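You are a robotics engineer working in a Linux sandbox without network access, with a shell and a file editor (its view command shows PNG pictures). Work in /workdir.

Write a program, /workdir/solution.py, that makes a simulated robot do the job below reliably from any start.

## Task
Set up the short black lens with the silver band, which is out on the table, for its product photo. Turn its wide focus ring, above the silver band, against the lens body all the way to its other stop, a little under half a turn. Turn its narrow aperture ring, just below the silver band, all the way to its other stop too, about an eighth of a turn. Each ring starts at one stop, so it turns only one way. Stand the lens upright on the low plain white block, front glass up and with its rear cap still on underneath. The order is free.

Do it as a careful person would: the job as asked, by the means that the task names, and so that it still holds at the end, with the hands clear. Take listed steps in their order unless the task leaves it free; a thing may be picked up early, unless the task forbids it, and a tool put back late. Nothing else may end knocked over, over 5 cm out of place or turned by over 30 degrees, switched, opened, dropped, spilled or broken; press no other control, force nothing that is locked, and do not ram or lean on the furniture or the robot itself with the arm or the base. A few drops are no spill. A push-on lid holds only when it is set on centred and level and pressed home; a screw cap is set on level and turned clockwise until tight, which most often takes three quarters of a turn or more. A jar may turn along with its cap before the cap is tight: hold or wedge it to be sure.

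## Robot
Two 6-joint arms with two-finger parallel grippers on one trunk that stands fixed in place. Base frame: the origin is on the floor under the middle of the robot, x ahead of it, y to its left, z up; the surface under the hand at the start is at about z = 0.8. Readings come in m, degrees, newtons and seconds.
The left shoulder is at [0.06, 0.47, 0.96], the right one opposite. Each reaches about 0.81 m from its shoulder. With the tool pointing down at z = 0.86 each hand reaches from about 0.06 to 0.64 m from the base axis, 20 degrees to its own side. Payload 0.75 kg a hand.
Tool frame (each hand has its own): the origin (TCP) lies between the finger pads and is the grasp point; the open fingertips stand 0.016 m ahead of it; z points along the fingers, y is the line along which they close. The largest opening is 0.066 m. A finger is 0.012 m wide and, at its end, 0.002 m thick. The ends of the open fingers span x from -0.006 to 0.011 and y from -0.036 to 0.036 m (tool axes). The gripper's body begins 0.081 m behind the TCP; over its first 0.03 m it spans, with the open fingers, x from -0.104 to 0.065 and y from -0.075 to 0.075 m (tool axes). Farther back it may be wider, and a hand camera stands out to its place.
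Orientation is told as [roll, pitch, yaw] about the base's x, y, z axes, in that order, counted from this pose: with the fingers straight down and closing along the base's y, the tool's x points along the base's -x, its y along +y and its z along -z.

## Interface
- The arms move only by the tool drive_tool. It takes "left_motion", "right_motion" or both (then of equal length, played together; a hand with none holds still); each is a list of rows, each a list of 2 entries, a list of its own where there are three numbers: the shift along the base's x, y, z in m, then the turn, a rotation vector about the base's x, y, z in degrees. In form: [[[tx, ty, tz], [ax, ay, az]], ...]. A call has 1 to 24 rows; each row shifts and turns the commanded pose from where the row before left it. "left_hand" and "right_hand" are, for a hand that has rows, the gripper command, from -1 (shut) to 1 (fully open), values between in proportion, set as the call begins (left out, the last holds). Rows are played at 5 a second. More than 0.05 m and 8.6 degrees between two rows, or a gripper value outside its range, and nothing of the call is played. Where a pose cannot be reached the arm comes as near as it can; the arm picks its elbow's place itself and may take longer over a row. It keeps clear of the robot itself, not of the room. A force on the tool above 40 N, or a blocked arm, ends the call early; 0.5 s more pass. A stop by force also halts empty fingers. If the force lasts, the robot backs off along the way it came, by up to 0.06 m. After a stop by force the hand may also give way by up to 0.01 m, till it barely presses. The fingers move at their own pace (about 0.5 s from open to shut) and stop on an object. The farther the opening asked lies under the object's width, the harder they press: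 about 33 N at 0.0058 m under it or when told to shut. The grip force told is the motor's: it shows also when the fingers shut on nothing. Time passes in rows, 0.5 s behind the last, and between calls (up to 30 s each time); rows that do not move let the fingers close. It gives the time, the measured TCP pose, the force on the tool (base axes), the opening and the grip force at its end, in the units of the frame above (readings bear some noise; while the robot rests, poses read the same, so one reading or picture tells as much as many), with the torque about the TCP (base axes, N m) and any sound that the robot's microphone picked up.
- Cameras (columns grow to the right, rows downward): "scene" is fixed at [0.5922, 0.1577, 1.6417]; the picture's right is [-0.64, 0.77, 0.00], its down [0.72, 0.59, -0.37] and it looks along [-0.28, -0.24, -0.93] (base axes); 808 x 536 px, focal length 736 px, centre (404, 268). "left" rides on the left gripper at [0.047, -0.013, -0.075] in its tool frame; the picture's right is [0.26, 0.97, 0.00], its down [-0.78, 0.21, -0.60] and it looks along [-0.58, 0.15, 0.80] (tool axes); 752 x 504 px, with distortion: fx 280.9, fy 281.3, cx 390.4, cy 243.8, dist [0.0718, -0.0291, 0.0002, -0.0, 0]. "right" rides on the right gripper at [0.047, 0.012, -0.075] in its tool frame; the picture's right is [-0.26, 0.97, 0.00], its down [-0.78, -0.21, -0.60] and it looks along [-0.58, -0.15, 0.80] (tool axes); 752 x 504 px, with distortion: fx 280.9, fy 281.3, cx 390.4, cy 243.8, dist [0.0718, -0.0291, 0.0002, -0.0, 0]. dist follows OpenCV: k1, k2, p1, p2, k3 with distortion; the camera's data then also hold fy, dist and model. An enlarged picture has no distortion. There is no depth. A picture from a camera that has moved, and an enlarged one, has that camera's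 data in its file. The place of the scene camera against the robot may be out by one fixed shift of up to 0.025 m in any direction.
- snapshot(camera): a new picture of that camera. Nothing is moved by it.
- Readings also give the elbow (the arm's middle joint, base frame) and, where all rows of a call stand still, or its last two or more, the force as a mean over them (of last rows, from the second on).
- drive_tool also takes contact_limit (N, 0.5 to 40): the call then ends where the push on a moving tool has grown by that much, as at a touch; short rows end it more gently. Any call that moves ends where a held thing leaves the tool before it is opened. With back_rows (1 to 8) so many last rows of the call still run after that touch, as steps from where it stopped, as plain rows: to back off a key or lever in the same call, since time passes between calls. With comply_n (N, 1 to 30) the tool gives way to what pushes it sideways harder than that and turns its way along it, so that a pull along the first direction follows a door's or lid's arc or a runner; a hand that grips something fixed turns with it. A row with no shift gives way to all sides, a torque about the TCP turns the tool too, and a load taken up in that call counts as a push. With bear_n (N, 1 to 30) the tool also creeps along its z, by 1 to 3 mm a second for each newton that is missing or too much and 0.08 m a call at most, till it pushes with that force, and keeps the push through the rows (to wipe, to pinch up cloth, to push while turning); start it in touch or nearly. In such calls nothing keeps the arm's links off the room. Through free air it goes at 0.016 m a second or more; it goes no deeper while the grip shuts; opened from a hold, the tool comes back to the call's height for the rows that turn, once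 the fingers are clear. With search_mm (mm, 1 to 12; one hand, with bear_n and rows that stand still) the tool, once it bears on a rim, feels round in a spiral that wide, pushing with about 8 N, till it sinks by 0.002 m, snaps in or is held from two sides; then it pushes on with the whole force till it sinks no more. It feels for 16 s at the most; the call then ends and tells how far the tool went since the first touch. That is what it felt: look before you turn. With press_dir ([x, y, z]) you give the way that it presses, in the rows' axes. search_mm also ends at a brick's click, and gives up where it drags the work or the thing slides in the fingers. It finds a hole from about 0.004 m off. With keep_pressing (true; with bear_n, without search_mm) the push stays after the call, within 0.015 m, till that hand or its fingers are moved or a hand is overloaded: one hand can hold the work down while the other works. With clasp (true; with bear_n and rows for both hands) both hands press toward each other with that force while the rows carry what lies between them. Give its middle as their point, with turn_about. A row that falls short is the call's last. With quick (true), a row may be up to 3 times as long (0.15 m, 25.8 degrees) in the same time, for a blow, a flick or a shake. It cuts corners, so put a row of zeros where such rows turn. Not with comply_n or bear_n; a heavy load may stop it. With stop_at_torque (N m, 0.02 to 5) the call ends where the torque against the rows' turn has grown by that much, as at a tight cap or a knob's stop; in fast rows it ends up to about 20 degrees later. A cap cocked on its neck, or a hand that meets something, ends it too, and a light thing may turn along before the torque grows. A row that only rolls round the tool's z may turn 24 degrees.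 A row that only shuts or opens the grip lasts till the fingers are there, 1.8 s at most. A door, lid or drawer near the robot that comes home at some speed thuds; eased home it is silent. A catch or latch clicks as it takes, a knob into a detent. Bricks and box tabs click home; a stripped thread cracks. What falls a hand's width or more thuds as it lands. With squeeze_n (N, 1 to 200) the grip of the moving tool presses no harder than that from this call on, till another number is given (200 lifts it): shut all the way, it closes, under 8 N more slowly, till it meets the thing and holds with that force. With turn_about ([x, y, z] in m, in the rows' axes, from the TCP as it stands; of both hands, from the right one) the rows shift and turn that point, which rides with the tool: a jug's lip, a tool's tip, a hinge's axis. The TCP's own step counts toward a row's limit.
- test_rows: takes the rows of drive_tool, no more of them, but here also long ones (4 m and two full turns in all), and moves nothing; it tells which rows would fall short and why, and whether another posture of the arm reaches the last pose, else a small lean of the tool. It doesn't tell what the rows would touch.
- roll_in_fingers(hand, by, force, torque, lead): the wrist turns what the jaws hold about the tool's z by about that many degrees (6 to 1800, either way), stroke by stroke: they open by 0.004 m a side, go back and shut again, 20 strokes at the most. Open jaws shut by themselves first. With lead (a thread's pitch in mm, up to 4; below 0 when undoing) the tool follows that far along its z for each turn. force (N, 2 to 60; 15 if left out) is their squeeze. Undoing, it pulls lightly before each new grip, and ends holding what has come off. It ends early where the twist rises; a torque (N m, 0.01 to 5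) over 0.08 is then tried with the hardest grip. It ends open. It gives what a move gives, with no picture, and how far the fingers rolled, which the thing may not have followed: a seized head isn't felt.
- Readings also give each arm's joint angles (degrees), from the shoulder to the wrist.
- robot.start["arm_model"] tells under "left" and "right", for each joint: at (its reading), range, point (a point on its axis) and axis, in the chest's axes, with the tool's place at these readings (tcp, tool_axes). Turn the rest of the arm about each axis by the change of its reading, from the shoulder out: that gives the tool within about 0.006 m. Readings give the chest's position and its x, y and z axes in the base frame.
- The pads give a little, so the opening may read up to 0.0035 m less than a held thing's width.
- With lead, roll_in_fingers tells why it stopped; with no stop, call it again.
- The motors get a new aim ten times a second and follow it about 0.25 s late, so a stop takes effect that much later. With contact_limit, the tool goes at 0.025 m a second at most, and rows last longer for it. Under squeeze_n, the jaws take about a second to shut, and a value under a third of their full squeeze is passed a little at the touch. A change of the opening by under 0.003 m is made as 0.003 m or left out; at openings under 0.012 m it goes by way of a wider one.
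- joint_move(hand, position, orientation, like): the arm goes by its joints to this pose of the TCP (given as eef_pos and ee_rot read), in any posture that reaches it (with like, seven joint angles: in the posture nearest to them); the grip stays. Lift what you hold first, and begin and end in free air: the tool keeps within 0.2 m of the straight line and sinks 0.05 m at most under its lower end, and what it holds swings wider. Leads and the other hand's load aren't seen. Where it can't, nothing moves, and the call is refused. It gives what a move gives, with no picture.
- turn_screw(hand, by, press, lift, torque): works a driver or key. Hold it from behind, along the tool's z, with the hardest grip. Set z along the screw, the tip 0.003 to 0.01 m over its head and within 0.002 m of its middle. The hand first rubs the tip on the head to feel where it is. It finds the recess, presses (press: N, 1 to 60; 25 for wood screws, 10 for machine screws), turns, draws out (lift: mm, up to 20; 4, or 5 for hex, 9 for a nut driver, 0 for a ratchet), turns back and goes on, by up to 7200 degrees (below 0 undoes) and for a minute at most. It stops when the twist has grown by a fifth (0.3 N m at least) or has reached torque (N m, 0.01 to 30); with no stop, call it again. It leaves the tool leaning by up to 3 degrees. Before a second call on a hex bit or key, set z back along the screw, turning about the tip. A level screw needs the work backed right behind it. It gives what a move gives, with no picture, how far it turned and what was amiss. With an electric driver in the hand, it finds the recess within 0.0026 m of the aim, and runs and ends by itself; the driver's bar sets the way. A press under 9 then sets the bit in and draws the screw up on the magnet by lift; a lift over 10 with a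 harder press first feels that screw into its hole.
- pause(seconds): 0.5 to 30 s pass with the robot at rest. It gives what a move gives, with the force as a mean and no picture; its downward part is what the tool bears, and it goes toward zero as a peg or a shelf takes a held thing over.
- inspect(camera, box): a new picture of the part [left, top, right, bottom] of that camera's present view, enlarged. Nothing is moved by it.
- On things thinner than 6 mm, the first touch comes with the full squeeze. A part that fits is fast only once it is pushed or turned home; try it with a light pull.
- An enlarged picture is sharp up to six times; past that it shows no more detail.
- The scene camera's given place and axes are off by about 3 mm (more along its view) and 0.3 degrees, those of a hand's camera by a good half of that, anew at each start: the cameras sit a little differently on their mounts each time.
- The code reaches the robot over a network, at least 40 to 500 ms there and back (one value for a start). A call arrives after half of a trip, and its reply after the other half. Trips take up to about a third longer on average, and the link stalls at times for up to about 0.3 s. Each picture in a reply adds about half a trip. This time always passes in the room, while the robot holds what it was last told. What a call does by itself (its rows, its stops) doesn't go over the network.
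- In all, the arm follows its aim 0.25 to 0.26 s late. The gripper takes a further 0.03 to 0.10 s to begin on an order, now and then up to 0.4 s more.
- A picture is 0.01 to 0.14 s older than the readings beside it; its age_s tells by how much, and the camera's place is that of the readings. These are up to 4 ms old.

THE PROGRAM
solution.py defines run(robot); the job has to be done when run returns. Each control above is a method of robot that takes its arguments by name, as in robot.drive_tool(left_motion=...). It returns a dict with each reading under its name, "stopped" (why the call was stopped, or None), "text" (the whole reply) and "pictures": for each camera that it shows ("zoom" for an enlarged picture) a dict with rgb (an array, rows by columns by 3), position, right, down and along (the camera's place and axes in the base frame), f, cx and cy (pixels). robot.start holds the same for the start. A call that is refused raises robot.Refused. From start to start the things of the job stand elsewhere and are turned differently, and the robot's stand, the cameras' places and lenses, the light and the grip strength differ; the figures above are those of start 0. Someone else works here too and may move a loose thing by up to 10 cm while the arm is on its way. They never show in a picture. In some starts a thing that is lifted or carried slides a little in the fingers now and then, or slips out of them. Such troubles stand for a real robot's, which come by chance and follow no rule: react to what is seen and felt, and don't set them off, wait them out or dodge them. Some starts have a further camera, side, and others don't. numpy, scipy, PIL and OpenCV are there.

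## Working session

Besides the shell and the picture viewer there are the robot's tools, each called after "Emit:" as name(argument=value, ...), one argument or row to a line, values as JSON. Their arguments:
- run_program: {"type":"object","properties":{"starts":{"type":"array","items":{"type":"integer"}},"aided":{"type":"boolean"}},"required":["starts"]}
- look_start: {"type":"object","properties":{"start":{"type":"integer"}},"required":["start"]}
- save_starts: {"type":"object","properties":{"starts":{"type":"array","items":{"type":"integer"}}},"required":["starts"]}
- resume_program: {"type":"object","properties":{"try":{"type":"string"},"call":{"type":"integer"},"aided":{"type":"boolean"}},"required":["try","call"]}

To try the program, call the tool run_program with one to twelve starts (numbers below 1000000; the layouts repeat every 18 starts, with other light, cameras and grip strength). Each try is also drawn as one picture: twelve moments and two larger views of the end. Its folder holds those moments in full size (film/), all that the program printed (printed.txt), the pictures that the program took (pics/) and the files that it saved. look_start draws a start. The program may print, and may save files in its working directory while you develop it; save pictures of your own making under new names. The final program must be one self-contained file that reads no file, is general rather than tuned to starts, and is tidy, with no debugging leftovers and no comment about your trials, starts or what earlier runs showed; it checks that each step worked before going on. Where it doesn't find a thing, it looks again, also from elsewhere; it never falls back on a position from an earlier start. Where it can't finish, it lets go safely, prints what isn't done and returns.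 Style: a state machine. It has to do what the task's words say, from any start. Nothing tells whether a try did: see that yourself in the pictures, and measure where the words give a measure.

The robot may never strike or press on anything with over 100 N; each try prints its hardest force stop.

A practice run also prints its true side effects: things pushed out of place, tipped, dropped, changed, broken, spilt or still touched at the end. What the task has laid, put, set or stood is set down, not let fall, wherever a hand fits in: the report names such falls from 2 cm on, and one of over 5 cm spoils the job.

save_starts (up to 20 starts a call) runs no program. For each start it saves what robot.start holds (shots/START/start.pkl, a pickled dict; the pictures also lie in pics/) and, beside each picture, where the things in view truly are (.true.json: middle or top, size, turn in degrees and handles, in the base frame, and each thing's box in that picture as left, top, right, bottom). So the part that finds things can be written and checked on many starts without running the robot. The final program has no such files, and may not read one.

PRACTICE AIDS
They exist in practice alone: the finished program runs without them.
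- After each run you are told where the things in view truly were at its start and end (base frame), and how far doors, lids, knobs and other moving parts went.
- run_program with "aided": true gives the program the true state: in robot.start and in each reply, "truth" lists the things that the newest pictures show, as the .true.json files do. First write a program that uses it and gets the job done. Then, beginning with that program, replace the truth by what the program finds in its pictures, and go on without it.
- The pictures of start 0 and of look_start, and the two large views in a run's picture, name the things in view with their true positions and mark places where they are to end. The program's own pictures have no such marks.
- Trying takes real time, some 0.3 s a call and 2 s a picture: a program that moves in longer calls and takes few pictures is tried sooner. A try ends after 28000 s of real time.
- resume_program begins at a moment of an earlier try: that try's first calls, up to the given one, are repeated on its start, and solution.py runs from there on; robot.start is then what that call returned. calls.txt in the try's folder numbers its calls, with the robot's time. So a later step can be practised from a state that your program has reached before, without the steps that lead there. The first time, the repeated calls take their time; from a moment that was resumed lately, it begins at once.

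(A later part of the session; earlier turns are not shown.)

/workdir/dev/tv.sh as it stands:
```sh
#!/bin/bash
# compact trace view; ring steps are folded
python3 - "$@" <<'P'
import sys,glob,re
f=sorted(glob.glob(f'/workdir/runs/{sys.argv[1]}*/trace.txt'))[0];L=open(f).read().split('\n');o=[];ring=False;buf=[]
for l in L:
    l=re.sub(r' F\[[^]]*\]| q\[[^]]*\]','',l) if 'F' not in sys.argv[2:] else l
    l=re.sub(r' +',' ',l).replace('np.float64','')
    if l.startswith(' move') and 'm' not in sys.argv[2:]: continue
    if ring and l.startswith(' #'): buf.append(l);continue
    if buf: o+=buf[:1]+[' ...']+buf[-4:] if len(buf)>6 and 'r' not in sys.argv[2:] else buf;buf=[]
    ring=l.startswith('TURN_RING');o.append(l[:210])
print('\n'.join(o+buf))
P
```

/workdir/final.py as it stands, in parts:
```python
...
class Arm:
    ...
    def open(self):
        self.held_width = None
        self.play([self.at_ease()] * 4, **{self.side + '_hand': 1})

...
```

```bash
cd /workdir; dev/tv.sh 020_start9 F | cut -c1-220 | tail -90
```

```text
 #75 139s drive l n12 p[ 299.1 54.2 1060.9] F[-1.6 1. -1.3] Tz 0.02 0.01 w 65.9 65.9 q[60. 5.2 87.9 0.2 59. -0.1] cap[0.426, 0.1, 0.806] y-96.0 t0 foc 0.0 ap 0.0
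 search_block v33 top[505.1 -44.8 840. ] yaw 78 share 0.47 [0.512, -0.049, 0.82]
CARRY
TAKE right 42.072 20
 #77 144s drive r n17 p[352.3 28.7 893.9] F[-0.9 -1.5 0.7] Tz 0.04 0.08 w 65.9 65.9 q[ 67.8 30.8 107.8 45.1 -35.4 -29.7] cap[0.426, 0.1, 0.806] y-96.0 t0 foc 0.0 ap 0.0
 track_lens v34 foot[430.7 99.9 804.9] tilt[-0.9 -0.8] share 0.79 cap[0.426, 0.1, 0.806] y-96.0 t0 foc 0.0 ap 0.0
 #79 147s drive r n13 p[393.5 64.9 898.4] F[ 0.7 2. -1.2] Tz 0.02 -0.03 w 65.9 65.9 q[ 64.8 37.1 94.7 47.4 -30.1 -35.4] cap[0.426, 0.1, 0.806] y-96.0 t0 foc 0.0 ap 0.0
 track_lens v35 foot[428.4 98.8 802.8] tilt[ 0.3 -0.6] share 0.65 cap[0.426, 0.1, 0.806] y-96.0 t0 foc 0.0 ap 0.0
 #81 152s drive r n16 p[422. 90.5 890.2] F[-2.5 -1.9 -2.5] Tz 0.02 -0.23 w 65.9 65.9 q[ 62.8 43. 83.8 52.4 -24.3 -41.9] cap[0.426, 0.1, 0.806] y-96.0 t0 foc 0.0 ap 0.0
 #82 154s drive r n9 p[421.5 91.7 893.4] F[ 2.9 5.3 -4.4] Tz 0.00 -0.03 w 65.9 65.9 q[ 62.9 42.9 83.6 53. -24.6 -42.1] cap[0.426, 0.099, 0.806] y-96.0 t0 foc 0.0 ap 0.0
 track_lens v36 foot[426.7 98.3 802.5] tilt[ 0.5 -0.7] share 0.57 cap[0.426, 0.099, 0.806] y-96.0 t0 foc 0.0 ap 0.0
 #84 157s drive r n6 p[420.2 92.7 893.4] F[3.9 5.8 0.4] Tz 0.01 0.10 w 65.9 59.7 q[ 63. 42.9 83.7 52.4 -24.6 -42. ] -1 cap[0.426, 0.1, 0.806] y-95.0 t0 foc 0.0 ap 0.0
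 #85 159s drive r n6 p[420.3 92.3 893.5] F[ 0.2 3. -0.5] Tz 0.01 -0.29 w 65.9 59.3 q[ 63.1 42.8 83.6 53.6 -24.7 -42.9] -1 cap[0.426, 0.1, 0.806] y-95.0 t0 foc 0.0 ap 0.0
 search_block v37 top[ 469.1 -269.1 840. ] yaw 21 share 0.23 [0.512, -0.049, 0.82]
 search_lens v38 none
TRANSFER right [0.508, -0.039, 0.84] 0.84 -13.404
BRING right 0.013
 #87 163s drive r n10 p[419.8 92.9 904.2] F[ 1.3 1.9 -6.8] Tz -0.01 0.04 w 65.9 59.3 q[ 63.1 41.6 83.3 56.8 -23.4 -46. ] cap[0.425, 0.101, 0.817] y-95.0 t1 foc 0.0 ap 0.0
 track_lens v39 foot[425.1 98.9 813.5] tilt[ 1.3 -0.9] share 0.49 cap[0.425, 0.101, 0.817] y-95.0 t1 foc 0.0 ap 0.0
BRING right 0.013 [0.447, 0.064, 0.812] -3.355
 #89 166s drive r n12 p[441.6 57. 899.9] F[ 1.5 2.6 -10.3] Tz -0.03 -0.15 w 65.9 59.3 q[ 60.1 39.3 88.5 53.4 -24.9 -41.7] cap[0.446, 0.064, 0.812] y-99.0 t1 foc 0.0 ap 0.0
 #90 169s drive r n9 p[441.5 58.4 908.1] F[-0.1 0.1 -6.2] Tz 0.00 -0.13 w 65.9 59.3 q[ 60.2 38.6 88.4 53.3 -25. -41.9] cap[0.447, 0.066, 0.82] y-99.0 t1 foc 0.0 ap 0.0
 track_lens v40 foot[447.1 64.6 817.6] tilt[ 1.2 -1.2] share 0.52 cap[0.447, 0.066, 0.82] y-99.0 t1 foc 0.0 ap 0.0
BRING right 0.013
 #92 171s drive r n13 p[441.1 59.9 955.8] F[ 1. 0.7 -1.2] Tz 0.01 -0.05 w 65.9 0.0 q[ 60.2 33.8 87.2 63.6 -22.2 -52.9] stopped in row 6 (right hand): the held thing left the tool; the commanded pose is now the 
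LET_GO
 #93 173s drive r n4 p[442. 61.8 960.3] F[ 1.9 2.3 -7.6] Tz 0.02 0.31 w 65.9 65.9 q[ 60.2 33.7 86.8 63. -22.3 -53. ] 1 cap[0.45, 0.062, 0.806] y-94.0 t0 foc 0.0 ap 0.0
 #94 176s drive r n12 p[445.2 63.2 999.9] F[ 6.5 9.9 -5.2] Tz 0.02 0.21 w 65.5 65.9 q[ 60. 30.7 84.4 72.8 -20.7 -64.1] cap[0.45, 0.062, 0.806] y-94.0 t0 foc 0.0 ap 0.0
 #95 178s drive r n10 p[444.4 61.6 996.5] F[ 5.3 4.9 -5.3] Tz 0.01 0.30 w 65.9 65.9 q[ 60.1 30.7 84.7 74.1 -20.8 -65. ] cap[0.45, 0.062, 0.806] y-94.0 t0 foc 0.0 ap 0.0
 #96 180s drive l n4 p[ 298. 52.5 1063.6] F[-1.4 2.2 -1.8] Tz 0.00 0.25 w 65.9 65.9 q[60.4 5.1 87.5 -0.1 59. 0. ] 1 cap[0.45, 0.062, 0.806] y-94.0 t0 foc 0.0 ap 0.0
 #97 182s joint r n0 p[ 358.3 -199.3 1017.9] F[ 9.3 11.2 -5.5] Tz -0.02 -0.06 w 65.9 65.9 q[ 42.6 -13.1 146.7 1.4 -31.8 -1.4] cap[0.45, 0.062, 0.806] y-94.0 t0 foc 0.0 ap 0.0
 #98 183s joint l n0 p[ 291. 212.7 1061.3] F[ 8.3 -11.3 4.5] Tz 0.00 -0.04 w 65.9 65.9 q[ 48.2 -11.5 103.5 -0.1 74.4 -0.1] cap[0.45, 0.062, 0.806] y-94.0 t0 foc 0.0 ap 0.0
SURVEY
 search_block v41 top[ 652.6 -280.4 840. ] yaw 3 share 0.21 [0.512, -0.049, 0.82]
 search_lens v42 none
 search_block v43 top[212.7 -31.5 840. ] yaw 15 share 0.29 [0.512, -0.049, 0.82]
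 search_lens v44 none
 #101 188s drive l n11 p[ 357.8 202.8 1058.7] F[ 2.7 -1.4 -1.1] Tz -0.02 -0.03 w 65.9 65.9 q[ 42. -9.6 105.4 -0.1 56.5 0.2] cap[0.45, 0.062, 0.806] y-94.0 t0 foc 0.0 ap 0.0
 search_block v45 top[487. 10.7 840. ] yaw 36 share 0.16 [0.512, -0.049, 0.82]
 search_lens v46 foot[447. 55.8 804.2] tilt[0.7 3.5] share 0.98 cap[0.45, 0.062, 0.806] y-94.0 t0 foc 0.0 ap 0.0
 #103 191s drive l n12 p[ 299. 54.4 1059.5] F[-3.2 3.9 -4.8] Tz 0.05 -0.04 w 65.9 65.9 q[60. 5.2 88.1 0.3 58.8 -0.2] cap[0.45, 0.062, 0.806] y-94.0 t0 foc 0.0 ap 0.0
 search_block v47 top[505.1 -44.8 840. ] yaw 78 share 0.41 [0.512, -0.049, 0.82]
CARRY
TAKE right 38.431 20
 #105 196s drive r n16 p[373.2 -6.6 892. ] F[-0.2 0.5 -3.6] Tz 0.02 -0.11 w 65.9 65.9 q[ 64.5 28.8 112.3 43.4 -37.1 -27.5] cap[0.45, 0.062, 0.806] y-94.0 t0 foc 0.0 ap 0.0
 track_lens v48 foot[454.6 62.5 805.5] tilt[-1.5 -1.2] share 0.87 cap[0.45, 0.062, 0.806] y-94.0 t0 foc 0.0 ap 0.0
 #107 200s drive r n13 p[413.9 30.2 901.5] F[ 0.9 1.4 -0.1] Tz -0.06 0.14 w 65.9 65.9 q[ 61.8 34.6 99.9 43.8 -33. -31.3] cap[0.45, 0.062, 0.806] y-94.0 t0 foc 0.0 ap 0.0
 track_lens v49 foot[452. 61.8 803.4] tilt[ 0.2 -0.6] share 0.68 cap[0.45, 0.062, 0.806] y-94.0 t0 foc 0.0 ap 0.0
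 #109 203s drive r n9 p[414.7 30.3 897.9] F[-0.7 -2.9 -2.3] Tz 0.02 0.04 w 65.9 65.9 q[ 61.6 34.6 99.1 46.4 -30.6 -33.2] cap[0.45, 0.062, 0.806] y-94.0 t0 foc 0.0 ap 0.0
 track_lens v50 foot[452.7 61.9 803.4] tilt[-0.6 -1.1] share 0.78 cap[0.45, 0.062, 0.806] y-94.0 t0 foc 0.0 ap 0.0
 #111 207s drive r n16 p[444.2 54.5 892.2] F[-2.1 -2.3 -1.7] Tz 0.01 -0.03 w 65.9 65.9 q[ 59.8 40.5 89.4 47.3 -27.7 -36.4] cap[0.45, 0.062, 0.806] y-94.0 t0 foc 0.0 ap 0.0
 track_lens v51 foot[451.1 61.7 803.7] tilt[-0.3 -1.1] share 0.59 cap[0.45, 0.062, 0.806] y-94.0 t0 foc 0.0 ap 0.0
 #113 210s drive r n6 p[443.1 55.5 892.7] F[ 0.2 1.5 -0.1] Tz 0.00 0.03 w 65.9 59.3 q[ 59.9 40.5 89.2 47.6 -27.5 -36.5] -1 cap[0.45, 0.063, 0.806] y-95.0 t0 foc 0.0 ap 0.0
 #114 212s drive r n6 p[443.1 55.5 892.4] F[2.1 4.6 0. ] Tz 0.04 -0.17 w 65.9 58.9 q[ 59.9 40.5 89.3 47.2 -27.4 -36.3] -1 cap[0.45, 0.063, 0.806] y-94.0 t0 foc 0.0 ap 0.0
 search_block v52 top[ 412.6 -284.6 840. ] yaw 18 share 0.20 [0.512, -0.049, 0.82]
 search_lens v53 none
TRANSFER right [0.506, -0.039, 0.84] 0.84 -9.73
BRING right 0.013
 #116 215s drive r n10 p[443.5 57. 902.8] F[ 7.9 9.4 -7.9] Tz 0.00 0.18 w 65.9 58.9 q[ 59.8 39.4 88.9 49.3 -26.2 -38.4] cap[0.45, 0.065, 0.817] y-94.0 t1 foc 0.0 ap 0.0
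 track_lens v54 foot[451.1 63.5 813.9] tilt[ 0.3 -1.3] share 0.55 cap[0.451, 0.064, 0.816] y-94.0 t1 foc 0.0 ap 0.0
BRING right 0.013
 #118 219s drive r n14 p[442.6 56.2 942. ] F[ 0.8 2.7 -7.7] Tz 0.01 0.12 w 65.9 58.9 q[ 59.9 34.7 88.3 59.8 -22.9 -49.7] cap[0.449, 0.064, 0.856] y-94.0 t1 foc 0.0 ap 0.0
 track_lens v55 foot[449.4 62.2 853.5] tilt[ 0.9 -1.1] share 0.53 cap[0.449, 0.064, 0.856] y-94.0 t1 foc 0.0 ap 0.0
BRING right 0.013 [0.506, -0.039, 0.84] -9.73
 #120 224s drive r n18 p[499. -44.6 942.8] F[-0.9 2. -9.3] Tz -0.06 -0.18 w 65.9 58.9 q[ 50.5 28.5 99.3 51.9 -25.6 -40.5] cap[0.506, -0.038, 0.856] y-104.0 t1 foc 0.0 ap 0.0
 track_lens v56 foot[505.8 -39.2 854.2] tilt[ 1.2 -1.2] share 0.53 cap[0.506, -0.038, 0.856] y-104.0 t1 foc 0.0 ap 0.0
PLACE
 search_block v57 top[ 379.7 -304.1 840. ] yaw 63 share 0.21 [0.512, -0.049, 0.82]
 search_lens v58 none
SET_DOWN right
 #123 226s drive r n2 p[498.9 -43.1 945.1] F[2.5 3.3 1.7] Tz 0.02 0.22 w 65.9 58.9 q[ 50.5 28.5 99.4 49.7 -26. -38.1] cap[0.507, -0.035, 0.858] y-104.0 t1 foc 0.0 ap 0.0
 #124 227s drive r n2 p[499.2 -44.4 942. ] F[1.5 0.8 2.2] Tz -0.02 0.22 w 65.9 58.9 q[ 50.5 28.8 99.5 50.2 -26.3 -38.4] cap[0.507, -0.037, 0.855] y-104.0 t1 foc 0.0 ap 0.0
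 #125 228s drive r n2 p[499.2 -44.1 937.6] F[0.5 0. 2.5] Tz 0.02 0.22 w 65.9 58.9 q[ 50.5 29.3 99.5 49.5 -26.5 -37.7] cap[0.507, -0.037, 0.851] y-104.0 t1 foc 0.0 ap 0.0
 #126 230s drive r n2 p[499.3 -44.1 934.3] F[1.2 0.6 3.9] Tz 0.00 0.25 w 65.9 58.9 q[ 50.5 29.7 99.6 48.9 -26.8 -36.9] cap[0.507, -0.037, 0.847] y-104.0 t1 foc 0.0 ap 0.0
 #127 231s drive r n2 p[499.6 -44.2 933.4] F[2.2 1.3 4.9] Tz -0.01 0.24 w 65.9 58.9 q[ 50.5 29.9 99.7 48. -27.4 -36. ] cap[0.507, -0.037, 0.846] y-104.0 t1 foc 0.0 ap 0.0
 #128 232s drive r n2 p[499.7 -43.9 933.2] F[2.2 1.6 6.3] Tz -0.01 0.19 w 65.9 58.9 q[ 50.5 30.1 99.8 47.2 -27.8 -35.4] cap[0.508, -0.036, 0.846] y-104.0 t1 foc 0.0 ap -0.0
 #129 233s drive r n4 p[499.7 -44.4 933. ] F[ 6.2 6.6 -6.7] Tz 0.00 -0.09 w 65.9 65.9 q[ 50.5 30. 99.8 47.6 -27.9 -35.8] 1 cap[0.508, -0.037, 0.846] y-104.0 t0 foc 0.0 ap 0.0
 #130 237s drive r n16 p[499.9 -46.3 994.5] F[-1.5 -1.7 -1.9] Tz -0.02 -0.10 w 65.9 65.9 q[ 50.5 23.2 97.7 62.6 -23. -52.2] cap[0.508, -0.037, 0.846] y-104.0 t0 foc 0.0 ap 0.0
 #131 240s drive r n12 p[ 430.4 -86.4 1023. ] F[ 1.9 -1. -1.3] Tz 0.01 0.35 w 65.9 65.9 q[ 55. 8.6 113.9 65.7 -27.3 -52.9] cap[0.508, -0.037, 0.846] y-104.0 t0 foc 0.0 ap 0.0
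SURVEY
 #132 242s joint r n0 p[ 358.3 -200.1 1018.1] F[ 9.7 10.7 -4. ] Tz 0.01 -0.05 w 65.9 65.9 q[ 42.2 -13.3 146.7 0.1 -31.5 -0.1] cap[0.508, -0.037, 0.846] y-104.0 t0 foc 0.0 ap 0.0
 #133 243s joint l n0 p[ 290.4 212.4 1060.8] F[ 9.1 -10.9 4.1] Tz -0.01 -0.01 w 65.9 65.9 q[ 48.2 -11.5 103.5 0. 74.3 -0.2] cap[0.508, -0.037, 0.846] y-104.0 t0 foc 0.0 ap 0.0
 search_block v59 top[277.6 -27.6 840. ] yaw 9 share 0.21 [0.512, -0.049, 0.82]
 search_lens v60 none
 search_block v61 top[512.3 -39.5 840. ] yaw 36 share 0.28 [0.512, -0.049, 0.82]
 search_lens v62 none
 #136 248s drive l n11 p[ 357.4 201.5 1059.1] F[-2. 1.4 -5.2] Tz 0.03 -0.04 w 65.9 65.9 q[ 42.3 -9.4 105.1 -0.5 56.8 0.6] cap[0.508, -0.037, 0.846] y-104.0 t0 foc 0.0 ap 0.0
 search_block v63 top[ 646.5 -200.2 840. ] yaw 24 share 0.20 [0.512, -0.049, 0.82]
 search_lens v64 foot[511.1 -41.2 845.3] tilt[0.2 3.9] share 0.99 cap[0.508, -0.037, 0.846] y-104.0 t0 foc 0.0 ap 0.0
```

```bash
cd /workdir; dev/tv.sh 020_start9 F | cut -c1-230 | head -110; cat dev/fake.py | head -60
```

```text
SURVEY
 #1 3s joint r n0 p[ 358. -200.4 1017.5] F[ 9.6 11.7 -3.7] Tz -0.05 -0.02 w 65.9 65.9 q[ 42.2 -13.3 146.8 0.3 -31.5 -0.1] cap[0.49, 0.09, 0.806] y-90.0 t0 foc 0.0 ap 0.0
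 #2 5s joint l n0 p[ 289.9 215.6 1060.6] F[ 10.2 -10.7 6.1] Tz 0.05 -0.03 w 65.9 65.9 q[ 47.8 -11.5 103.5 0.1 75.1 0.1] cap[0.49, 0.09, 0.806] y-90.0 t0 foc 0.0 ap 0.0
 search_block v1 top[328.3 123.2 840. ] yaw 3 share 0.23 [0.512, -0.049, 0.82]
 search_lens v2 none
 search_block v3 top[574.2 206.6 840. ] yaw 60 share 0.26 [0.512, -0.049, 0.82]
 search_lens v4 none
 #5 10s drive l n11 p[ 357.5 203.5 1058.8] F[-0.6 0.5 -2.9] Tz -0.03 0.01 w 65.9 65.9 q[ 41.9 -9.7 105.4 -0.1 56.5 -0.1] cap[0.49, 0.09, 0.806] y-90.0 t0 foc 0.0 ap 0.0
 search_block v5 top[530.2 41.1 840. ] yaw 78 share 0.21 [0.512, -0.049, 0.82]
 search_lens v6 foot[485.8 85. 801.6] tilt[0.6 3.4] share 0.98 cap[0.49, 0.09, 0.806] y-90.0 t0 foc 0.0 ap 0.0
 #7 14s drive l n12 p[ 299.2 53.5 1059.3] F[-3. 2.3 -5.1] Tz 0.01 -0.01 w 65.9 65.9 q[60.2 5.5 87.8 0. 59. 0. ] cap[0.49, 0.09, 0.806] y-90.0 t0 foc 0.0 ap 0.0
 search_block v7 top[506.5 -45.1 840. ] yaw 81 share 0.38 [0.512, -0.049, 0.82]
CARRY
TAKE right 37.489 20
 #9 19s drive r n17 p[408.2 27.7 893.7] F[ 2. 3.8 -1.9] Tz 0.02 0.12 w 65.9 65.9 q[ 62.4 34.5 100.2 48.2 -31.9 -34.4] cap[0.49, 0.09, 0.806] y-90.0 t0 foc 0.0 ap 0.0
 track_lens v8 foot[495.1 89.4 805. ] tilt[-1.7 -1.2] share 0.82 cap[0.49, 0.09, 0.806] y-90.0 t0 foc 0.0 ap 0.0
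 #11 23s drive r n13 p[453. 56.5 897.2] F[-0.3 -0.5 -1.7] Tz 0.05 0.18 w 65.9 65.9 q[ 59.6 41.3 87.3 49.7 -28.3 -38.6] cap[0.49, 0.09, 0.806] y-90.0 t0 foc 0.0 ap 0.0
 track_lens v9 foot[492.6 88.8 803.3] tilt[-0.8 -0.9] share 0.70 cap[0.49, 0.09, 0.806] y-90.0 t0 foc 0.0 ap 0.0
 #13 28s drive r n17 p[483.7 81.1 892.7] F[ 0.2 3. -4.3] Tz 0.01 -0.21 w 65.9 65.9 q[ 57.9 47.6 74.9 58.6 -22.9 -49.4] cap[0.49, 0.09, 0.806] y-90.0 t0 foc 0.0 ap 0.0
 track_lens v10 foot[491.1 87.9 802.6] tilt[-0.6 -0.9] share 0.50 cap[0.49, 0.09, 0.806] y-90.0 t0 foc 0.0 ap 0.0
 #15 31s drive r n6 p[483.4 82. 894.1] F[0.4 2.3 0.9] Tz 0.04 -0.34 w 65.9 59.7 q[ 57.9 47.6 74.9 57.4 -22.8 -48.3] -1 cap[0.49, 0.09, 0.806] y-90.0 t0 foc 0.0 ap 0.0
 #16 33s drive r n6 p[483.5 81.6 894. ] F[ 0.8 1.6 -0.1] Tz 0.02 0.26 w 65.9 59.3 q[ 57.9 47.5 74.8 58.5 -22.8 -49.3] -1 cap[0.49, 0.09, 0.806] y-90.0 t0 foc 0.0 ap 0.0
 search_block v11 top[ 400.9 -196.7 840. ] yaw 42 share 0.21 [0.512, -0.049, 0.82]
 search_lens v12 none
TRANSFER right [0.51, -0.044, 0.84] 0.84 -8.903
BRING right 0.013
 #18 36s drive r n10 p[482.9 81.8 896.7] F[ 3.1 6.3 -11.4] Tz 0.06 0.00 w 65.9 59.3 q[ 57.9 47.1 74.6 61.1 -22. -52.2] cap[0.489, 0.089, 0.808] y-90.0 t1 foc 0.0 ap 0.0
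 #19 39s drive r n10 p[483.1 82. 898.8] F[ 7.4 10.5 -12. ] Tz 0.03 0.06 w 65.9 59.3 q[ 57.9 47. 74.5 61.5 -22. -52.6] cap[0.49, 0.089, 0.81] y-90.0 t0 foc 0.0 ap 0.0
 #20 41s drive r n10 p[484.3 79.7 896.6] F[-3.7 -4.5 0.3] Tz 0.03 -0.27 w 65.9 59.3 q[ 57.8 46.9 74.7 62.4 -22.1 -53.2] stopped in row 5 (right hand): the force on the tool passed its limit at 40 N (the reading
 #21 44s drive r n17 p[486. 84.2 907.6] F[ 0.7 1.8 -1.7] Tz 0.01 -0.31 w 65.9 59.3 q[ 57.9 46.8 73.7 60.6 -22.3 -51.8] stopped in row 12 (right hand): the force on the tool passed its limit at 40 N (the reading
 #22 47s drive r n13 p[485.2 82.1 903.9] F[ 7.5 9.7 -19. ] Tz 0.04 0.36 w 65.9 59.3 q[ 57.8 46.7 74.2 61.9 -22. -53.2] cap[0.492, 0.09, 0.815] y-90.0 t0 foc 0.0 ap 0.0
 track_lens v13 foot[493.4 86.8 812.5] tilt[-0.5 -0.5] share 0.53 cap[0.492, 0.089, 0.815] y-90.0 t0 foc 0.0 ap 0.0
BRING right 0.013
 #24 49s drive r n14 p[485.9 82.5 904.6] F[ 3.5 5.4 -1.7] Tz 0.03 -0.13 w 65.9 59.3 q[ 57.8 46.6 73.1 68.2 -20.9 -59.9] stopped in row 5 (right hand): the force on the tool passed its limit at 40 N (the reading
 #25 52s drive r n17 p[487. 83.1 906.7] F[-0.3 0. -0.7] Tz -0.02 -0.05 w 65.9 59.3 q[ 57.7 46.5 72.5 71.5 -20.4 -63.3] stopped in row 12 (right hand): the force on the tool passed its limit at 40 N (the reading
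 #26 54s drive r n17 p[486.8 82.5 906.3] F[-2.6 -3. -0.2] Tz 0.01 -0.33 w 65.9 59.3 q[ 57.7 46.5 72.5 72.2 -20.4 -63.9] stopped in row 4 (right hand): the force on the tool passed its limit at 40 N (the reading
LET_GO
 #27 55s drive r n2 p[488.1 82.6 908.9] F[ 3.4 4.4 -9.4] Tz 0.02 0.27 w 65.9 59.3 q[ 57.8 46.5 72.5 70.8 -21.1 -62.5] cap[0.494, 0.089, 0.821] y-91.0 t1 foc 0.0 ap 0.0
 #28 56s drive r n2 p[488. 83.1 910.1] F[-2.3 -2.2 -6.4] Tz 0.04 -0.05 w 65.9 59.3 q[ 57.8 46.4 72.4 70. -21.1 -61.5] cap[0.494, 0.09, 0.823] y-91.0 t1 foc 0.0 ap 0.0
 #29 57s drive r n2 p[487.9 84.3 911.9] F[ 0.9 0.4 -5.6] Tz 0.04 0.27 w 65.9 59.3 q[ 57.8 46.4 72.4 68.6 -21.1 -59.9] cap[0.494, 0.092, 0.824] y-90.0 t0 foc 0.0 ap 0.0
 #30 58s drive r n2 p[488.2 85. 913.7] F[ 1.6 1. -2.8] Tz 0.00 0.28 w 65.9 59.3 q[ 57.8 46.4 72.4 67.4 -21.2 -58.7] cap[0.495, 0.093, 0.826] y-90.0 t0 foc 0.0 ap 0.0
 #31 59s drive r n2 p[488.7 85.5 914.6] F[-1.7 -2.6 0.3] Tz 0.02 0.34 w 65.9 59.3 q[ 57.8 46.4 72.4 66.5 -21.3 -57.8] cap[0.495, 0.094, 0.827] y-90.0 t1 foc 0.0 ap 0.0
 #32 60s drive r n2 p[488.6 85.4 915.5] F[-4.6 -7.4 1. ] Tz -0.02 0.30 w 65.9 59.3 q[ 57.8 46.5 72.4 65.7 -21.5 -56.9] cap[0.496, 0.095, 0.828] y-90.0 t1 foc 0.0 ap 0.0
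 #33 61s drive r n2 p[489.1 86. 916.2] F[-2.8 -5.3 2.5] Tz 0.03 0.32 w 65.9 59.3 q[ 57.8 46.5 72.4 64.4 -21.7 -55.5] cap[0.497, 0.096, 0.829] y-90.0 t1 foc 0.0 ap 0.0
 #34 62s drive r n2 p[489.1 86.1 912.2] F[-2.1 -4.9 2.6] Tz 0.01 0.32 w 65.9 59.3 q[ 57.8 47. 72.4 63.5 -21.9 -54.5] cap[0.497, 0.096, 0.824] y-91.0 t1 foc 0.0 ap 0.0
 #35 63s drive r n4 p[490.3 86.5 926. ] F[ 0. -0.8 -8.4] Tz 0.04 0.31 w 65.9 65.9 q[ 57.8 46. 72.2 63.8 -22.2 -54.7] 1 cap[0.497, 0.096, 0.806] y-91.0 t0 foc 0.0 ap 0.0
 #36 68s drive r n17 p[ 491.4 87.4 1021.1] F[ 4.3 7.7 -4.7] Tz -0.01 -0.10 w 65.9 65.9 q[ 57.8 38.5 68.6 84.3 -20.1 -76.8] cap[0.497, 0.096, 0.806] y-91.0 t0 foc 0.0 ap 0.0
 #37 70s drive r n12 p[ 490.8 85.3 1010.5] F[ 2.3 2.9 -1.8] Tz -0.02 0.31 w 65.9 65.9 q[ 57.8 38.7 69.4 84.9 -20.1 -77.5] cap[0.497, 0.096, 0.806] y-91.0 t0 foc 0.0 ap 0.0
 #38 73s drive r n11 p[ 489.1 87.9 1005.5] F[-7.5 -9.8 -0.8] Tz -0.01 -0.17 w 65.9 65.9 q[ 58. 39.3 69.2 84.9 -20.1 -77.4] cap[0.497, 0.096, 0.806] y-91.0 t0 foc 0.0 ap 0.0
 #39 76s drive r n10 p[490.4 85.5 994.4] F[ 2.8 5.2 -3.1] Tz 0.00 -0.17 w 65.9 65.9 q[ 57.8 39.8 69.9 84.1 -20. -76.4] cap[0.497, 0.096, 0.806] y-91.0 t0 foc 0.0 ap 0.0
 #40 78s drive l n4 p[ 299.9 53.5 1061.8] F[-2.8 4.7 -5.7] Tz 0.00 -0.16 w 65.9 65.9 q[60.1 5.3 87.6 -0.1 59. -0.1] 1 cap[0.497, 0.096, 0.806] y-91.0 t0 foc 0.0 ap 0.0
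 #41 80s joint r n0 p[ 358.8 -199.6 1019. ] F[ 9.1 12.2 -5.3] Tz 0.00 -0.09 w 65.9 65.9 q[ 42.3 -13.2 146.6 0.5 -31.6 -0.5] cap[0.497, 0.096, 0.806] y-91.0 t0 foc 0.0 ap 0.0
 #42 81s joint l n0 p[ 290.6 212.9 1061.3] F[ 8.5 -10.8 4.3] Tz 0.01 0.05 w 65.9 65.9 q[ 48. -11.6 103.6 0.2 74.2 -0.3] cap[0.497, 0.096, 0.806] y-91.0 t0 foc 0.0 ap 0.0
SURVEY
 search_block v14 top[502.1 26.1 840. ] yaw 12 share 0.21 [0.512, -0.049, 0.82]
 search_lens v15 none
 search_block v16 top[377.8 -68.7 840. ] yaw 15 share 0.25 [0.512, -0.049, 0.82]
 search_lens v17 none
 #45 86s drive l n11 p[ 357.7 201.5 1058.9] F[ 2.5 -1.6 -0.1] Tz -0.01 0.02 w 65.9 65.9 q[ 42.2 -9.5 105.2 -0.3 56.6 0.2] cap[0.497, 0.096, 0.806] y-91.0 t0 foc 0.0 ap 0.0
 search_block v18 top[537.4 61.8 840. ] yaw 84 share 0.23 [0.512, -0.049, 0.82]
 search_lens v19 foot[492.1 91.4 800.7] tilt[0.7 3.2] share 0.98 cap[0.497, 0.096, 0.806] y-91.0 t0 foc 0.0 ap 0.0
 #47 90s drive l n12 p[ 300.8 54.3 1058.9] F[ 3.1 -4.4 0.6] Tz 0.02 0.02 w 65.9 65.9 q[59.9 5.4 87.9 0.1 58.8 -0.2] cap[0.497, 0.096, 0.806] y-91.0 t0 foc 0.0 ap 0.0
 search_block v20 top[505.1 -44.8 840. ] yaw 78 share 0.44 [0.512, -0.049, 0.82]
FETCH
TAKE left -41.01 70
 #49 96s drive l n15 p[470. 112.5 972. ] F[-5.3 5.3 -4.2] Tz -0.01 0.00 w 65.9 65.9 q[41.1 24.6 74.6 0. 60.7 0.2] cap[0.497, 0.096, 0.806] y-91.0 t0 foc 0.0 ap 0.0
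 track_lens v21 foot[492.6 92.7 802.3] tilt[1. 2.7] share 0.91 cap[0.497, 0.096, 0.806] y-91.0 t0 foc 0.0 ap 0.0
 #51 100s drive l n13 p[486.8 104.4 918.5] F[-7.9 6.7 -6.5] Tz 0.03 0.03 w 65.9 65.9 q[39.5 30.5 75.5 3.9 53.6 -3. ] cap[0.497, 0.096, 0.806] y-91.0 t0 foc 0.0 ap 0.0
 track_lens v22 foot[494.5 94.3 802.8] tilt[1. 2.7] share 0.89 cap[0.497, 0.096, 0.806] y-91.0 t0 foc 0.0 ap 0.0
 #53 103s drive l n13 p[495.6 99.6 898. ] F[-4.5 3.6 -4.6] Tz -0.01 0.02 w 65.9 65.9 q[39.3 33.4 74.7 4. 51. -3. ] cap[0.497, 0.096, 0.806] y-91.0 t0 foc 0.0 ap 0.0
 track_lens v23 foot[495.4 95.2 802.9] tilt[1. 2.6] share 0.85 cap[0.497, 0.096, 0.806] y-91.0 t0 foc 0.0 ap 0.0
 #55 106s drive l n6 p[496.1 99.1 898.7] F[ 5.6 -5.1 0.7] Tz 0.02 0.01 w 59.3 65.9 q[39.3 33.4 74.7 3.9 50.7 -3. ] -1 cap[0.497, 0.096, 0.806] y-91.0 t0 foc -0.0 ap -0.0
 #56 108s drive l n6 p[495.9 99.1 898.7] F[ 4.2 -2.8 0.1] Tz 0.03 0.02 w 59.3 65.9 q[39.4 33.4 74.7 3.8 50.7 -2.9] -1 cap[0.496, 0.096, 0.806] y-91.0 t0 foc 0.0 ap 0.0
 search_block v24 top[ 381.4 -242.7 840. ] yaw 24 share 0.22 [0.512, -0.049, 0.82]
TRANSFER left [0.42, 0.1, 0.8] 0.8 -4.798
BRING left 0.013
 #58 112s drive l n10 p[497.3 98.3 912. ] F[-0.1 -0.1 -7.8] Tz -0.02 0.03 w 59.3 65.9 q[39.3 32.8 73.1 3.7 52.9 -3. ] cap[0.498, 0.096, 0.819] y-91.0 t0 foc -0.0 ap -0.0
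 track_lens v25 foot[495.9 94.3 816.3] tilt[1. 2.6] share 0.85 cap[0.498, 0.096, 0.819] y-91.0 t0 foc -0.0 ap -0.0
BRING left 0.013 [0.42, 0.1, 0.8] -4.798
 #60 118s drive l n21 p[422.4 104. 910.7] F[ 8.5 -8.7 -3.9] Tz -0.11 -0.01 w 59.3 65.9 q[44.1 21.9 91.7 4.1 45.1 -3.8] cap[0.423, 0.101, 0.818] y-96.0 t0 foc -0.0 ap -0.0
 track_lens v26 foot[421.4 100. 814.6] tilt[1.1 2.6] share 0.84 cap[0.423, 0.101, 0.818] y-96.0 t0 foc -0.0 ap -0.0
SET_DOWN left
 #62 119s drive l n2 p[422.6 104.9 907.2] F[ 3.9 -5.8 1.4] Tz -0.03 0.00 w 59.3 65.9 q[44. 21.9 92.5 4.4 43.8 -4.3] cap[0.424, 0.101, 0.814] y-96.0 t1 foc -0.0 ap -0.0
 #63 120s drive l n2 p[423.8 104.2 906.2] F[-3. 3.4 -0.5] Tz 0.10 -0.02 w 59.3 65.9 q[44. 22. 92.7 4.3 43.2 -4.3] cap[0.425, 0.101, 0.813] y-96.0 t1 foc -0.0 ap -0.0
 #64 121s drive l n2 p[423.9 104.4 903.1] F[ 1. -1.9 2.9] Tz -0.01 0.02 w 59.3 65.9 q[44. 22.3 92.7 4.3 43. -4.3] cap[0.425, 0.101, 0.81] y-96.0 t1 foc -0.0 ap -0.0
 #65 122s drive l n2 p[424.3 104. 899.3] F[ 2.1 -1.4 3.4] Tz -0.02 0.02 w 59.3 65.9 q[44. 22.7 92.8 4.3 42.5 -4.3] cap[0.426, 0.1, 0.806] y-96.0 t1 foc -0.0 ap -0.0
 #66 123s drive l n2 p[425.3 103.1 898.6] F[ 2.8 -1.4 7.4] Tz 0.00 0.02 w 59.3 65.9 q[44. 22.8 93. 4.3 41.8 -4.3] cap[0.426, 0.1, 0.806] y-96.0 t0 foc 0.0 ap 0.0
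 #67 124s drive l n2 p[426.1 102. 898.5] F[ 2.1 -1.9 10.1] Tz -0.04 0.01 w 59.3 65.9 q[44. 22.8 93.2 4.3 41. -4.3] cap[0.426, 0.1, 0.806] y-96.0 t1 foc -0.0 ap 0.0
 #68 126s drive l n4 p[426.2 102. 896.6] F[ 2. -2.9 -1.3] Tz -0.01 0.04 w 65.9 65.9 q[44. 23. 93.3 4.6 40.8 -4.5] 1 cap[0.426, 0.1, 0.806] y-96.0 t0 foc 0.0 ap 0.0
 #69 129s drive l n15 p[426.8 103. 951.9] F[ 4.4 -5.3 0.4] Tz -0.02 0.00 w 65.9 65.9 q[43.9 19. 88.3 3.9 49.7 -3.4] cap[0.426, 0.1, 0.806] y-96.0 t0 foc 0.0 ap 0.0
SURVEY
 #70 131s joint l n0 p[ 291.2 213.9 1060.9] F[10.6 -9.6 4.1] Tz -0.03 0.00 w 65.9 65.9 q[ 47.7 -11.6 103.7 0.5 74.2 -0.3] cap[0.426, 0.1, 0.806] y-96.0 t0 foc 0.0 ap 0.0
 search_block v27 top[ 263.1 -112.9 840. ] yaw 60 share 0.21 [0.512, -0.049, 0.82]
 search_lens v28 none
 search_block v29 top[433.7 -4.7 840. ] yaw 12 share 0.25 [0.512, -0.049, 0.82]
 search_lens v30 none
 #73 135s drive l n11 p[ 358.3 201.3 1058.3] F[ 5.5 -4.8 4.3] Tz 0.00 0.02 w 65.9 65.9 q[ 42. -9.5 105.4 0.1 56.2 -0.1] cap[0.426, 0.1, 0.806] y-96.0 t0 foc 0.0 ap 0.0
 search_block v31 top[521.4 -56.5 840. ] yaw 81 share 0.19 [0.512, -0.049, 0.82]
 search_lens v32 foot[421.2 92.4 803.6] tilt[0.8 3.3] share 0.98 cap[0.426, 0.1, 0.806] y-96.0 t0 foc 0.0 ap 0.0
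 #75 139s drive l n12 p[ 299.1 54.2 1060.9] F[-1.6 1. -1.3] Tz 0.02 0.01 w 65.9 65.9 q[60. 5.2 87.9 0.2 59. -0.1] cap[0.426, 0.1, 0.806] y-96.0 t0 foc 0.0 ap 0.0
 search_block v33 top[505.1 -44.8 840. ] yaw 78 share 0.47 [0.512, -0.049, 0.82]
CARRY
TAKE right 42.072 20
 #77 144s drive r n17 p[352.3 28.7 893.9] F[-0.9 -1.5 0.7] Tz 0.04 0.08 w 65.9 65.9 q[ 67.8 30.8 107.8 45.1 -35.4 -29.7] cap[0.426, 0.1, 0.806] y-96.0 t0 foc 0.0 ap 0.0
 track_lens v34 foot[430.7 99.9 804.9] tilt[-0.9 -0.8] share 0.79 cap[0.426, 0.1, 0.806] y-96.0 t0 foc 0.0 ap 0.0
 #79 147s drive r n13 p[393.5 64.9 898.4] F[ 0.7 2. -1.2] Tz 0.02 -0.03 w 65.9 65.9 q[ 64.8 37.1 94.7 47.4 -30.1 -35.4] cap[0.426, 0.1, 0.806] y-96.0 t0 foc 0.0 ap 0.0
 track_lens v35 foot[428.4 98.8 802.8] tilt[ 0.3 -0.6] share 0.65 cap[0.426, 0.1, 0.806] y-96.0 t0 foc 0.0 ap 0.0
 #81 152s drive r n16 p[422. 90.5 890.2] F[-2.5 -1.9 -2.5] Tz 0.02 -0.23 w 65.9 65.9 q[ 62.8 43. 83.8 52.4 -24.3 -41.9] cap[0.426, 0.1, 0.806] y-96.0 t0 foc 0.0 ap 0.0
 #82 154s drive r n9 p[421.5 91.7 893.4] F[ 2.9 5.3 -4.4] Tz 0.00 -0.03 w 65.9 65.9 q[ 62.9 42.9 83.6 53. -24.6 -42.1] cap[0.426, 0.099, 0.806] y-96.0 t0 foc 0.0 ap 0.0
 track_lens v36 foot[426.7 98.3 802.5] tilt[ 0.5 -0.7] share 0.57 cap[0.426, 0.099, 0.806] y-96.0 t0 foc 0.0 ap 0.0


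# ======== dev: falsified perception and odd drops
def run(robot):
    spy = Spy(robot)
    key = int(abs(robot.start['pictures']['scene']['rgb'].astype(int).sum())) % 100000
    rng = np.random.default_rng(key)
    T0 = {t['name']: t for t in robot.start['truth']}
    mode = MODE(T0); print('mode', mode)
    j = Job(spy)
    for part in j.progress: part.done = mode not in ('lens', 'block')
    if mode in ('lens', 'lens2', 'block'):
        real = j.survey; n = [0]
        def survey():
            r = real(); n[0] += 1
            if n[0] == 1:
                d = heading(rng.uniform(0, 360)) * rng.uniform(0.02, 0.1); print('shift', d * 1e3)
                if mode == 'block': j.block = Block(j.block.top + d, j.block.yaw)
                else: j.lens = Lens(j.lens.foot + d, UP)
            return r
        j.survey = survey
        if mode != 'lens2': j.turn_ring = lambda: (setattr(j.progress[0], 'done', True), setattr(j.progress[1], 'done', True), j.release_ring(), j.put_back)[-1]
    if mode == 'blind':
        fv = j.fixed_views
        def fixed_views():
            for v in fv():
                v.light[:] = 20 + rng.uniform(0, 3, v.light.shape); v.gray = np.log(v.light); yield v
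        j.fixed_views = fixed_views
    if mode == 'offcentre':
        real_place = j.place; m = [0]
        def place():
            m[0] += 1
            if m[0] > 1: return real_place()
            j.bring(j.right, CLEARANCE, j.block_middle + heading(rng.uniform(90, 160)) * rng.uniform(0.025, 0.035))
            j.right.open(); raise Trouble('test drop')
        j.place = place
    try: j.run()
    finally: pickle.dump(LOG,open('log.pkl','wb'));pickle.dump(FITS,open('fits.pkl','wb'))

def MODE(T):
    b = T['low display block']['centre']
    return {0.509:'lens',0.539:'lens',0.452:'lens',0.47:'lens2',0.552:'lens2',0.514:'block',0.573:'block',0.465:'blind',0.512:'blind',0.471:'offcentre',0.532:'offcentre',0.584:'offcentre'}[round(b[0],3)]
```

```bash
cd /workdir; python3 - <<'P'
import glob,re,numpy as np
for d in sorted(glob.glob('runs/01[456]_*')+glob.glob('runs/020_*')):
    L=open(d+'/trace.txt').read().split('\n')
    out=[]
    for i,l in enumerate(L):
        if l.startswith('CARRY'):
            seg=[]
            for m in L[i+1:]:
                if m.startswith(('SURVEY',)): break
                seg.append(m)
            cap=[re.search(r'cap\[([^]]*)\]',m) for m in seg]
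            cap=[c for c in cap if c][0].group(1)
            x,y,z=map(float,cap.split(','))
            fs=sum('passed its limit' in m for m in seg)
            cl=[m for m in seg if ' -1 ' in m and 'drive r n6' in m]
            q=re.search(r' q\[([^]]*)\]',cl[-1]).group(1) if cl else ''
            out.append(f"({x:.3f},{y:.3f}) d={np.hypot(x-.06,y+.47):.3f} fs={fs} q={' '.join(q.split())}")
    print(d[5:],'allstops',sum('passed its limit' in m for m in L),' | '.join(out))
P
```

```text
014_start0 allstops 0 (0.423,0.106) d=0.681 fs=0 q=64.5 44. 81.2 55.1 -24.3 -44.6
014_start1 allstops 0 (0.416,0.080) d=0.655 fs=0 q=66.4 40.7 88.8 52. -31.3 -41.
014_start10 allstops 0 (0.403,0.108) d=0.672 fs=0 q=63.9 41.8 86.5 48.4 -25.2 -37.8
014_start2 allstops 0 (0.416,0.093) d=0.666 fs=0 q=66.6 44.8 80.9 62.9 -27. -54.
014_start4 allstops 0 (0.436,0.104) d=0.686 fs=0 q=62.6 44.5 80.3 56.6 -23.6 -46.5
014_start7 allstops 0 (0.451,0.111) d=0.700 fs=0 q=63.7 47.5 75.6 63.6 -25.9 -56.4
015_start11 allstops 0 (0.430,0.096) d=0.676 fs=0 q=64.1 44.3 82.1 54.6 -25.9 -39.9
015_start12 allstops 0 (0.427,0.099) d=0.677 fs=0 q=61.3 42.3 84.5 51.4 -22.3 -42.5 | (0.428,0.102) d=0.680 fs=0 q=61.4 43.1 83.6 50.7 -22.5 -42. | (0.440,0.070) d=0.660 fs=0 q=59.2 40.3 89.9 44.2 -25.6 -35.3
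015_start13 allstops 0 (0.427,0.107) d=0.684 fs=0 q=65.6 45. 79.2 59.8 -25.8 -52.5
015_start14 allstops 0 (0.423,0.096) d=0.672 fs=0 q=63.1 43.3 83.7 50.1 -23.9 -39.9
015_start15 allstops 0 (0.429,0.093) d=0.673 fs=0 q=60.1 41.5 87.1 42.8 -23.1 -31.8
015_start16 allstops 0 (0.414,0.078) d=0.652 fs=0 q=61.9 38.7 90.9 42.9 -25.1 -30.7
015_start17 allstops 0 (0.416,0.095) d=0.668 fs=0 q=64.7 42. 85.4 52.9 -25.6 -44.1
015_start3 allstops 0 (0.430,0.091) d=0.672 fs=0 q=64.3 43.2 83.5 55.6 -27.2 -44.3
015_start5 allstops 0 (0.414,0.091) d=0.663 fs=0 q=61.6 40.9 86.8 47.4 -20.1 -33.9 | (0.417,0.091) d=0.665 fs=0 q=61.9 41.3 86.3 49.6 -20.6 -36.5
015_start6 allstops 0 (0.428,0.109) d=0.686 fs=0 q=64.6 45.8 78.1 62.7 -25.4 -56.8
015_start8 allstops 0 (0.425,0.099) d=0.676 fs=0 q=65.9 44.2 80.8 60.2 -26.4 -47.4
015_start9 allstops 6 
016_start11 allstops 0 (0.429,0.092) d=0.672 fs=0 q=63.9 43.6 83.1 54.2 -25.5 -39.2
016_start12 allstops 0 (0.424,0.094) d=0.671 fs=0 q=61.3 42. 85.8 48.6 -23.1 -39.5 | (0.430,0.081) d=0.664 fs=0 q=60.3 40.8 88.5 45.6 -24.2 -36.7
016_start20 allstops 0 (0.419,0.088) d=0.664 fs=0 q=65.9 44.2 82.5 60.2 -26.6 -51.8
016_start21 allstops 0 (0.430,0.095) d=0.675 fs=0 q=64.2 43.8 83.5 52. -27.2 -42.2
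016_start22 allstops 0 (0.428,0.094) d=0.673 fs=0 q=63.2 42. 85. 54.2 -25.6 -43.2
016_start23 allstops 0 (0.420,0.078) d=0.656 fs=0 q=61.1 40.1 89.3 46.3 -22.4 -32.6
016_start24 allstops 0 (0.432,0.101) d=0.681 fs=0 q=63.6 45.3 79.5 60.1 -24.2 -54.3 | (0.442,-0.060) d=0.560 fs=0 q= | (0.442,-0.060) d=0.560 fs=0 q= | (0.442,-0.060) d=0.560 fs=0 q= | (0.459,-0.047) d=0.581 fs=0 q=
016_start25 allstops 0 (0.445,0.109) d=0.695 fs=0 q=64.1 46.7 76.3 64. -26.1 -56.
016_start26 allstops 0 (0.432,0.096) d=0.677 fs=0 q=65.4 44.6 80.7 59.4 -27.3 -45.9
016_start28 allstops 0 (0.401,0.124) d=0.685 fs=0 q=64.9 43.4 82.4 55.6 -23.3 -44.5 | (0.413,0.106) d=0.676 fs=0 q=63.4 42.2 85.3 50.6 -25.5 -38.9
016_start5 allstops 0 (0.417,0.090) d=0.664 fs=0 q=61.7 41. 87.6 45.3 -21.2 -31.8
016_start9 allstops 0 (0.433,0.092) d=0.675 fs=0 q=61.7 42.3 85. 47.3 -24.4 -37.6
020_start0 allstops 0 (0.427,0.095) d=0.674 fs=0 q=64.1 43.1 83.5 54.2 -25.6 -43.2
020_start1 allstops 0 (0.412,0.073) d=0.647 fs=0 q=66.1 39.1 91.5 48.8 -30.7 -37.1
020_start10 allstops 0 (0.382,0.104) d=0.658 fs=0 q=65. 39.7 90.8 43. -26.1 -32.4 | (0.466,0.033) d=0.646 fs=0 q=55.6 33.4 92.7 53.6 -22.9 -42.7
020_start11 allstops 0 (0.424,0.098) d=0.675 fs=0 q=64. 43.8 82.7 51.4 -24.2 -37.3 | (0.420,0.086) d=0.662 fs=0 q=63.7 41.9 85.8 51.6 -23.8 -37.2
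020_start17 allstops 0 (0.427,0.106) d=0.683 fs=0 q=64.7 44.7 80. 59.8 -25.5 -50.9 | (0.558,-0.080) d=0.633 fs=0 q=45.4 31.5 96.2 52.2 -26.1 -44.
020_start2 allstops 0 (0.414,0.089) d=0.662 fs=0 q=66.6 43.9 82.5 61.2 -27.1 -52.3
020_start3 allstops 0 (0.420,0.091) d=0.667 fs=0 q=65.6 42.3 85.5 55.8 -28.8 -43.9
020_start4 allstops 0 (0.433,0.099) d=0.680 fs=0 q=62.6 43.4 82.5 55.2 -23.6 -45.3
020_start6 allstops 0 (0.426,0.103) d=0.680 fs=0 q=64.6 45. 79.7 61.9 -26. -56.1
020_start7 allstops 0 (0.445,0.100) d=0.688 fs=0 q=63.6 45.3 79.8 58.2 -26.6 -50.6
020_start8 allstops 0 (0.440,0.090) d=0.677 fs=0 q=64. 44. 81.3 57.3 -25.7 -45.2
020_start9 allstops 5 (0.490,0.090) d=0.706 fs=5 q=57.9 47.5 74.8 58.5 -22.8 -49.3 | (0.426,0.100) d=0.677 fs=0 q=63.1 42.8 83.6 53.6 -24.7 -42.9 | (0.450,0.062) d=0.660 fs=0 q=59.9 40.5 89.3 47.2 -27.4 -36.3
```

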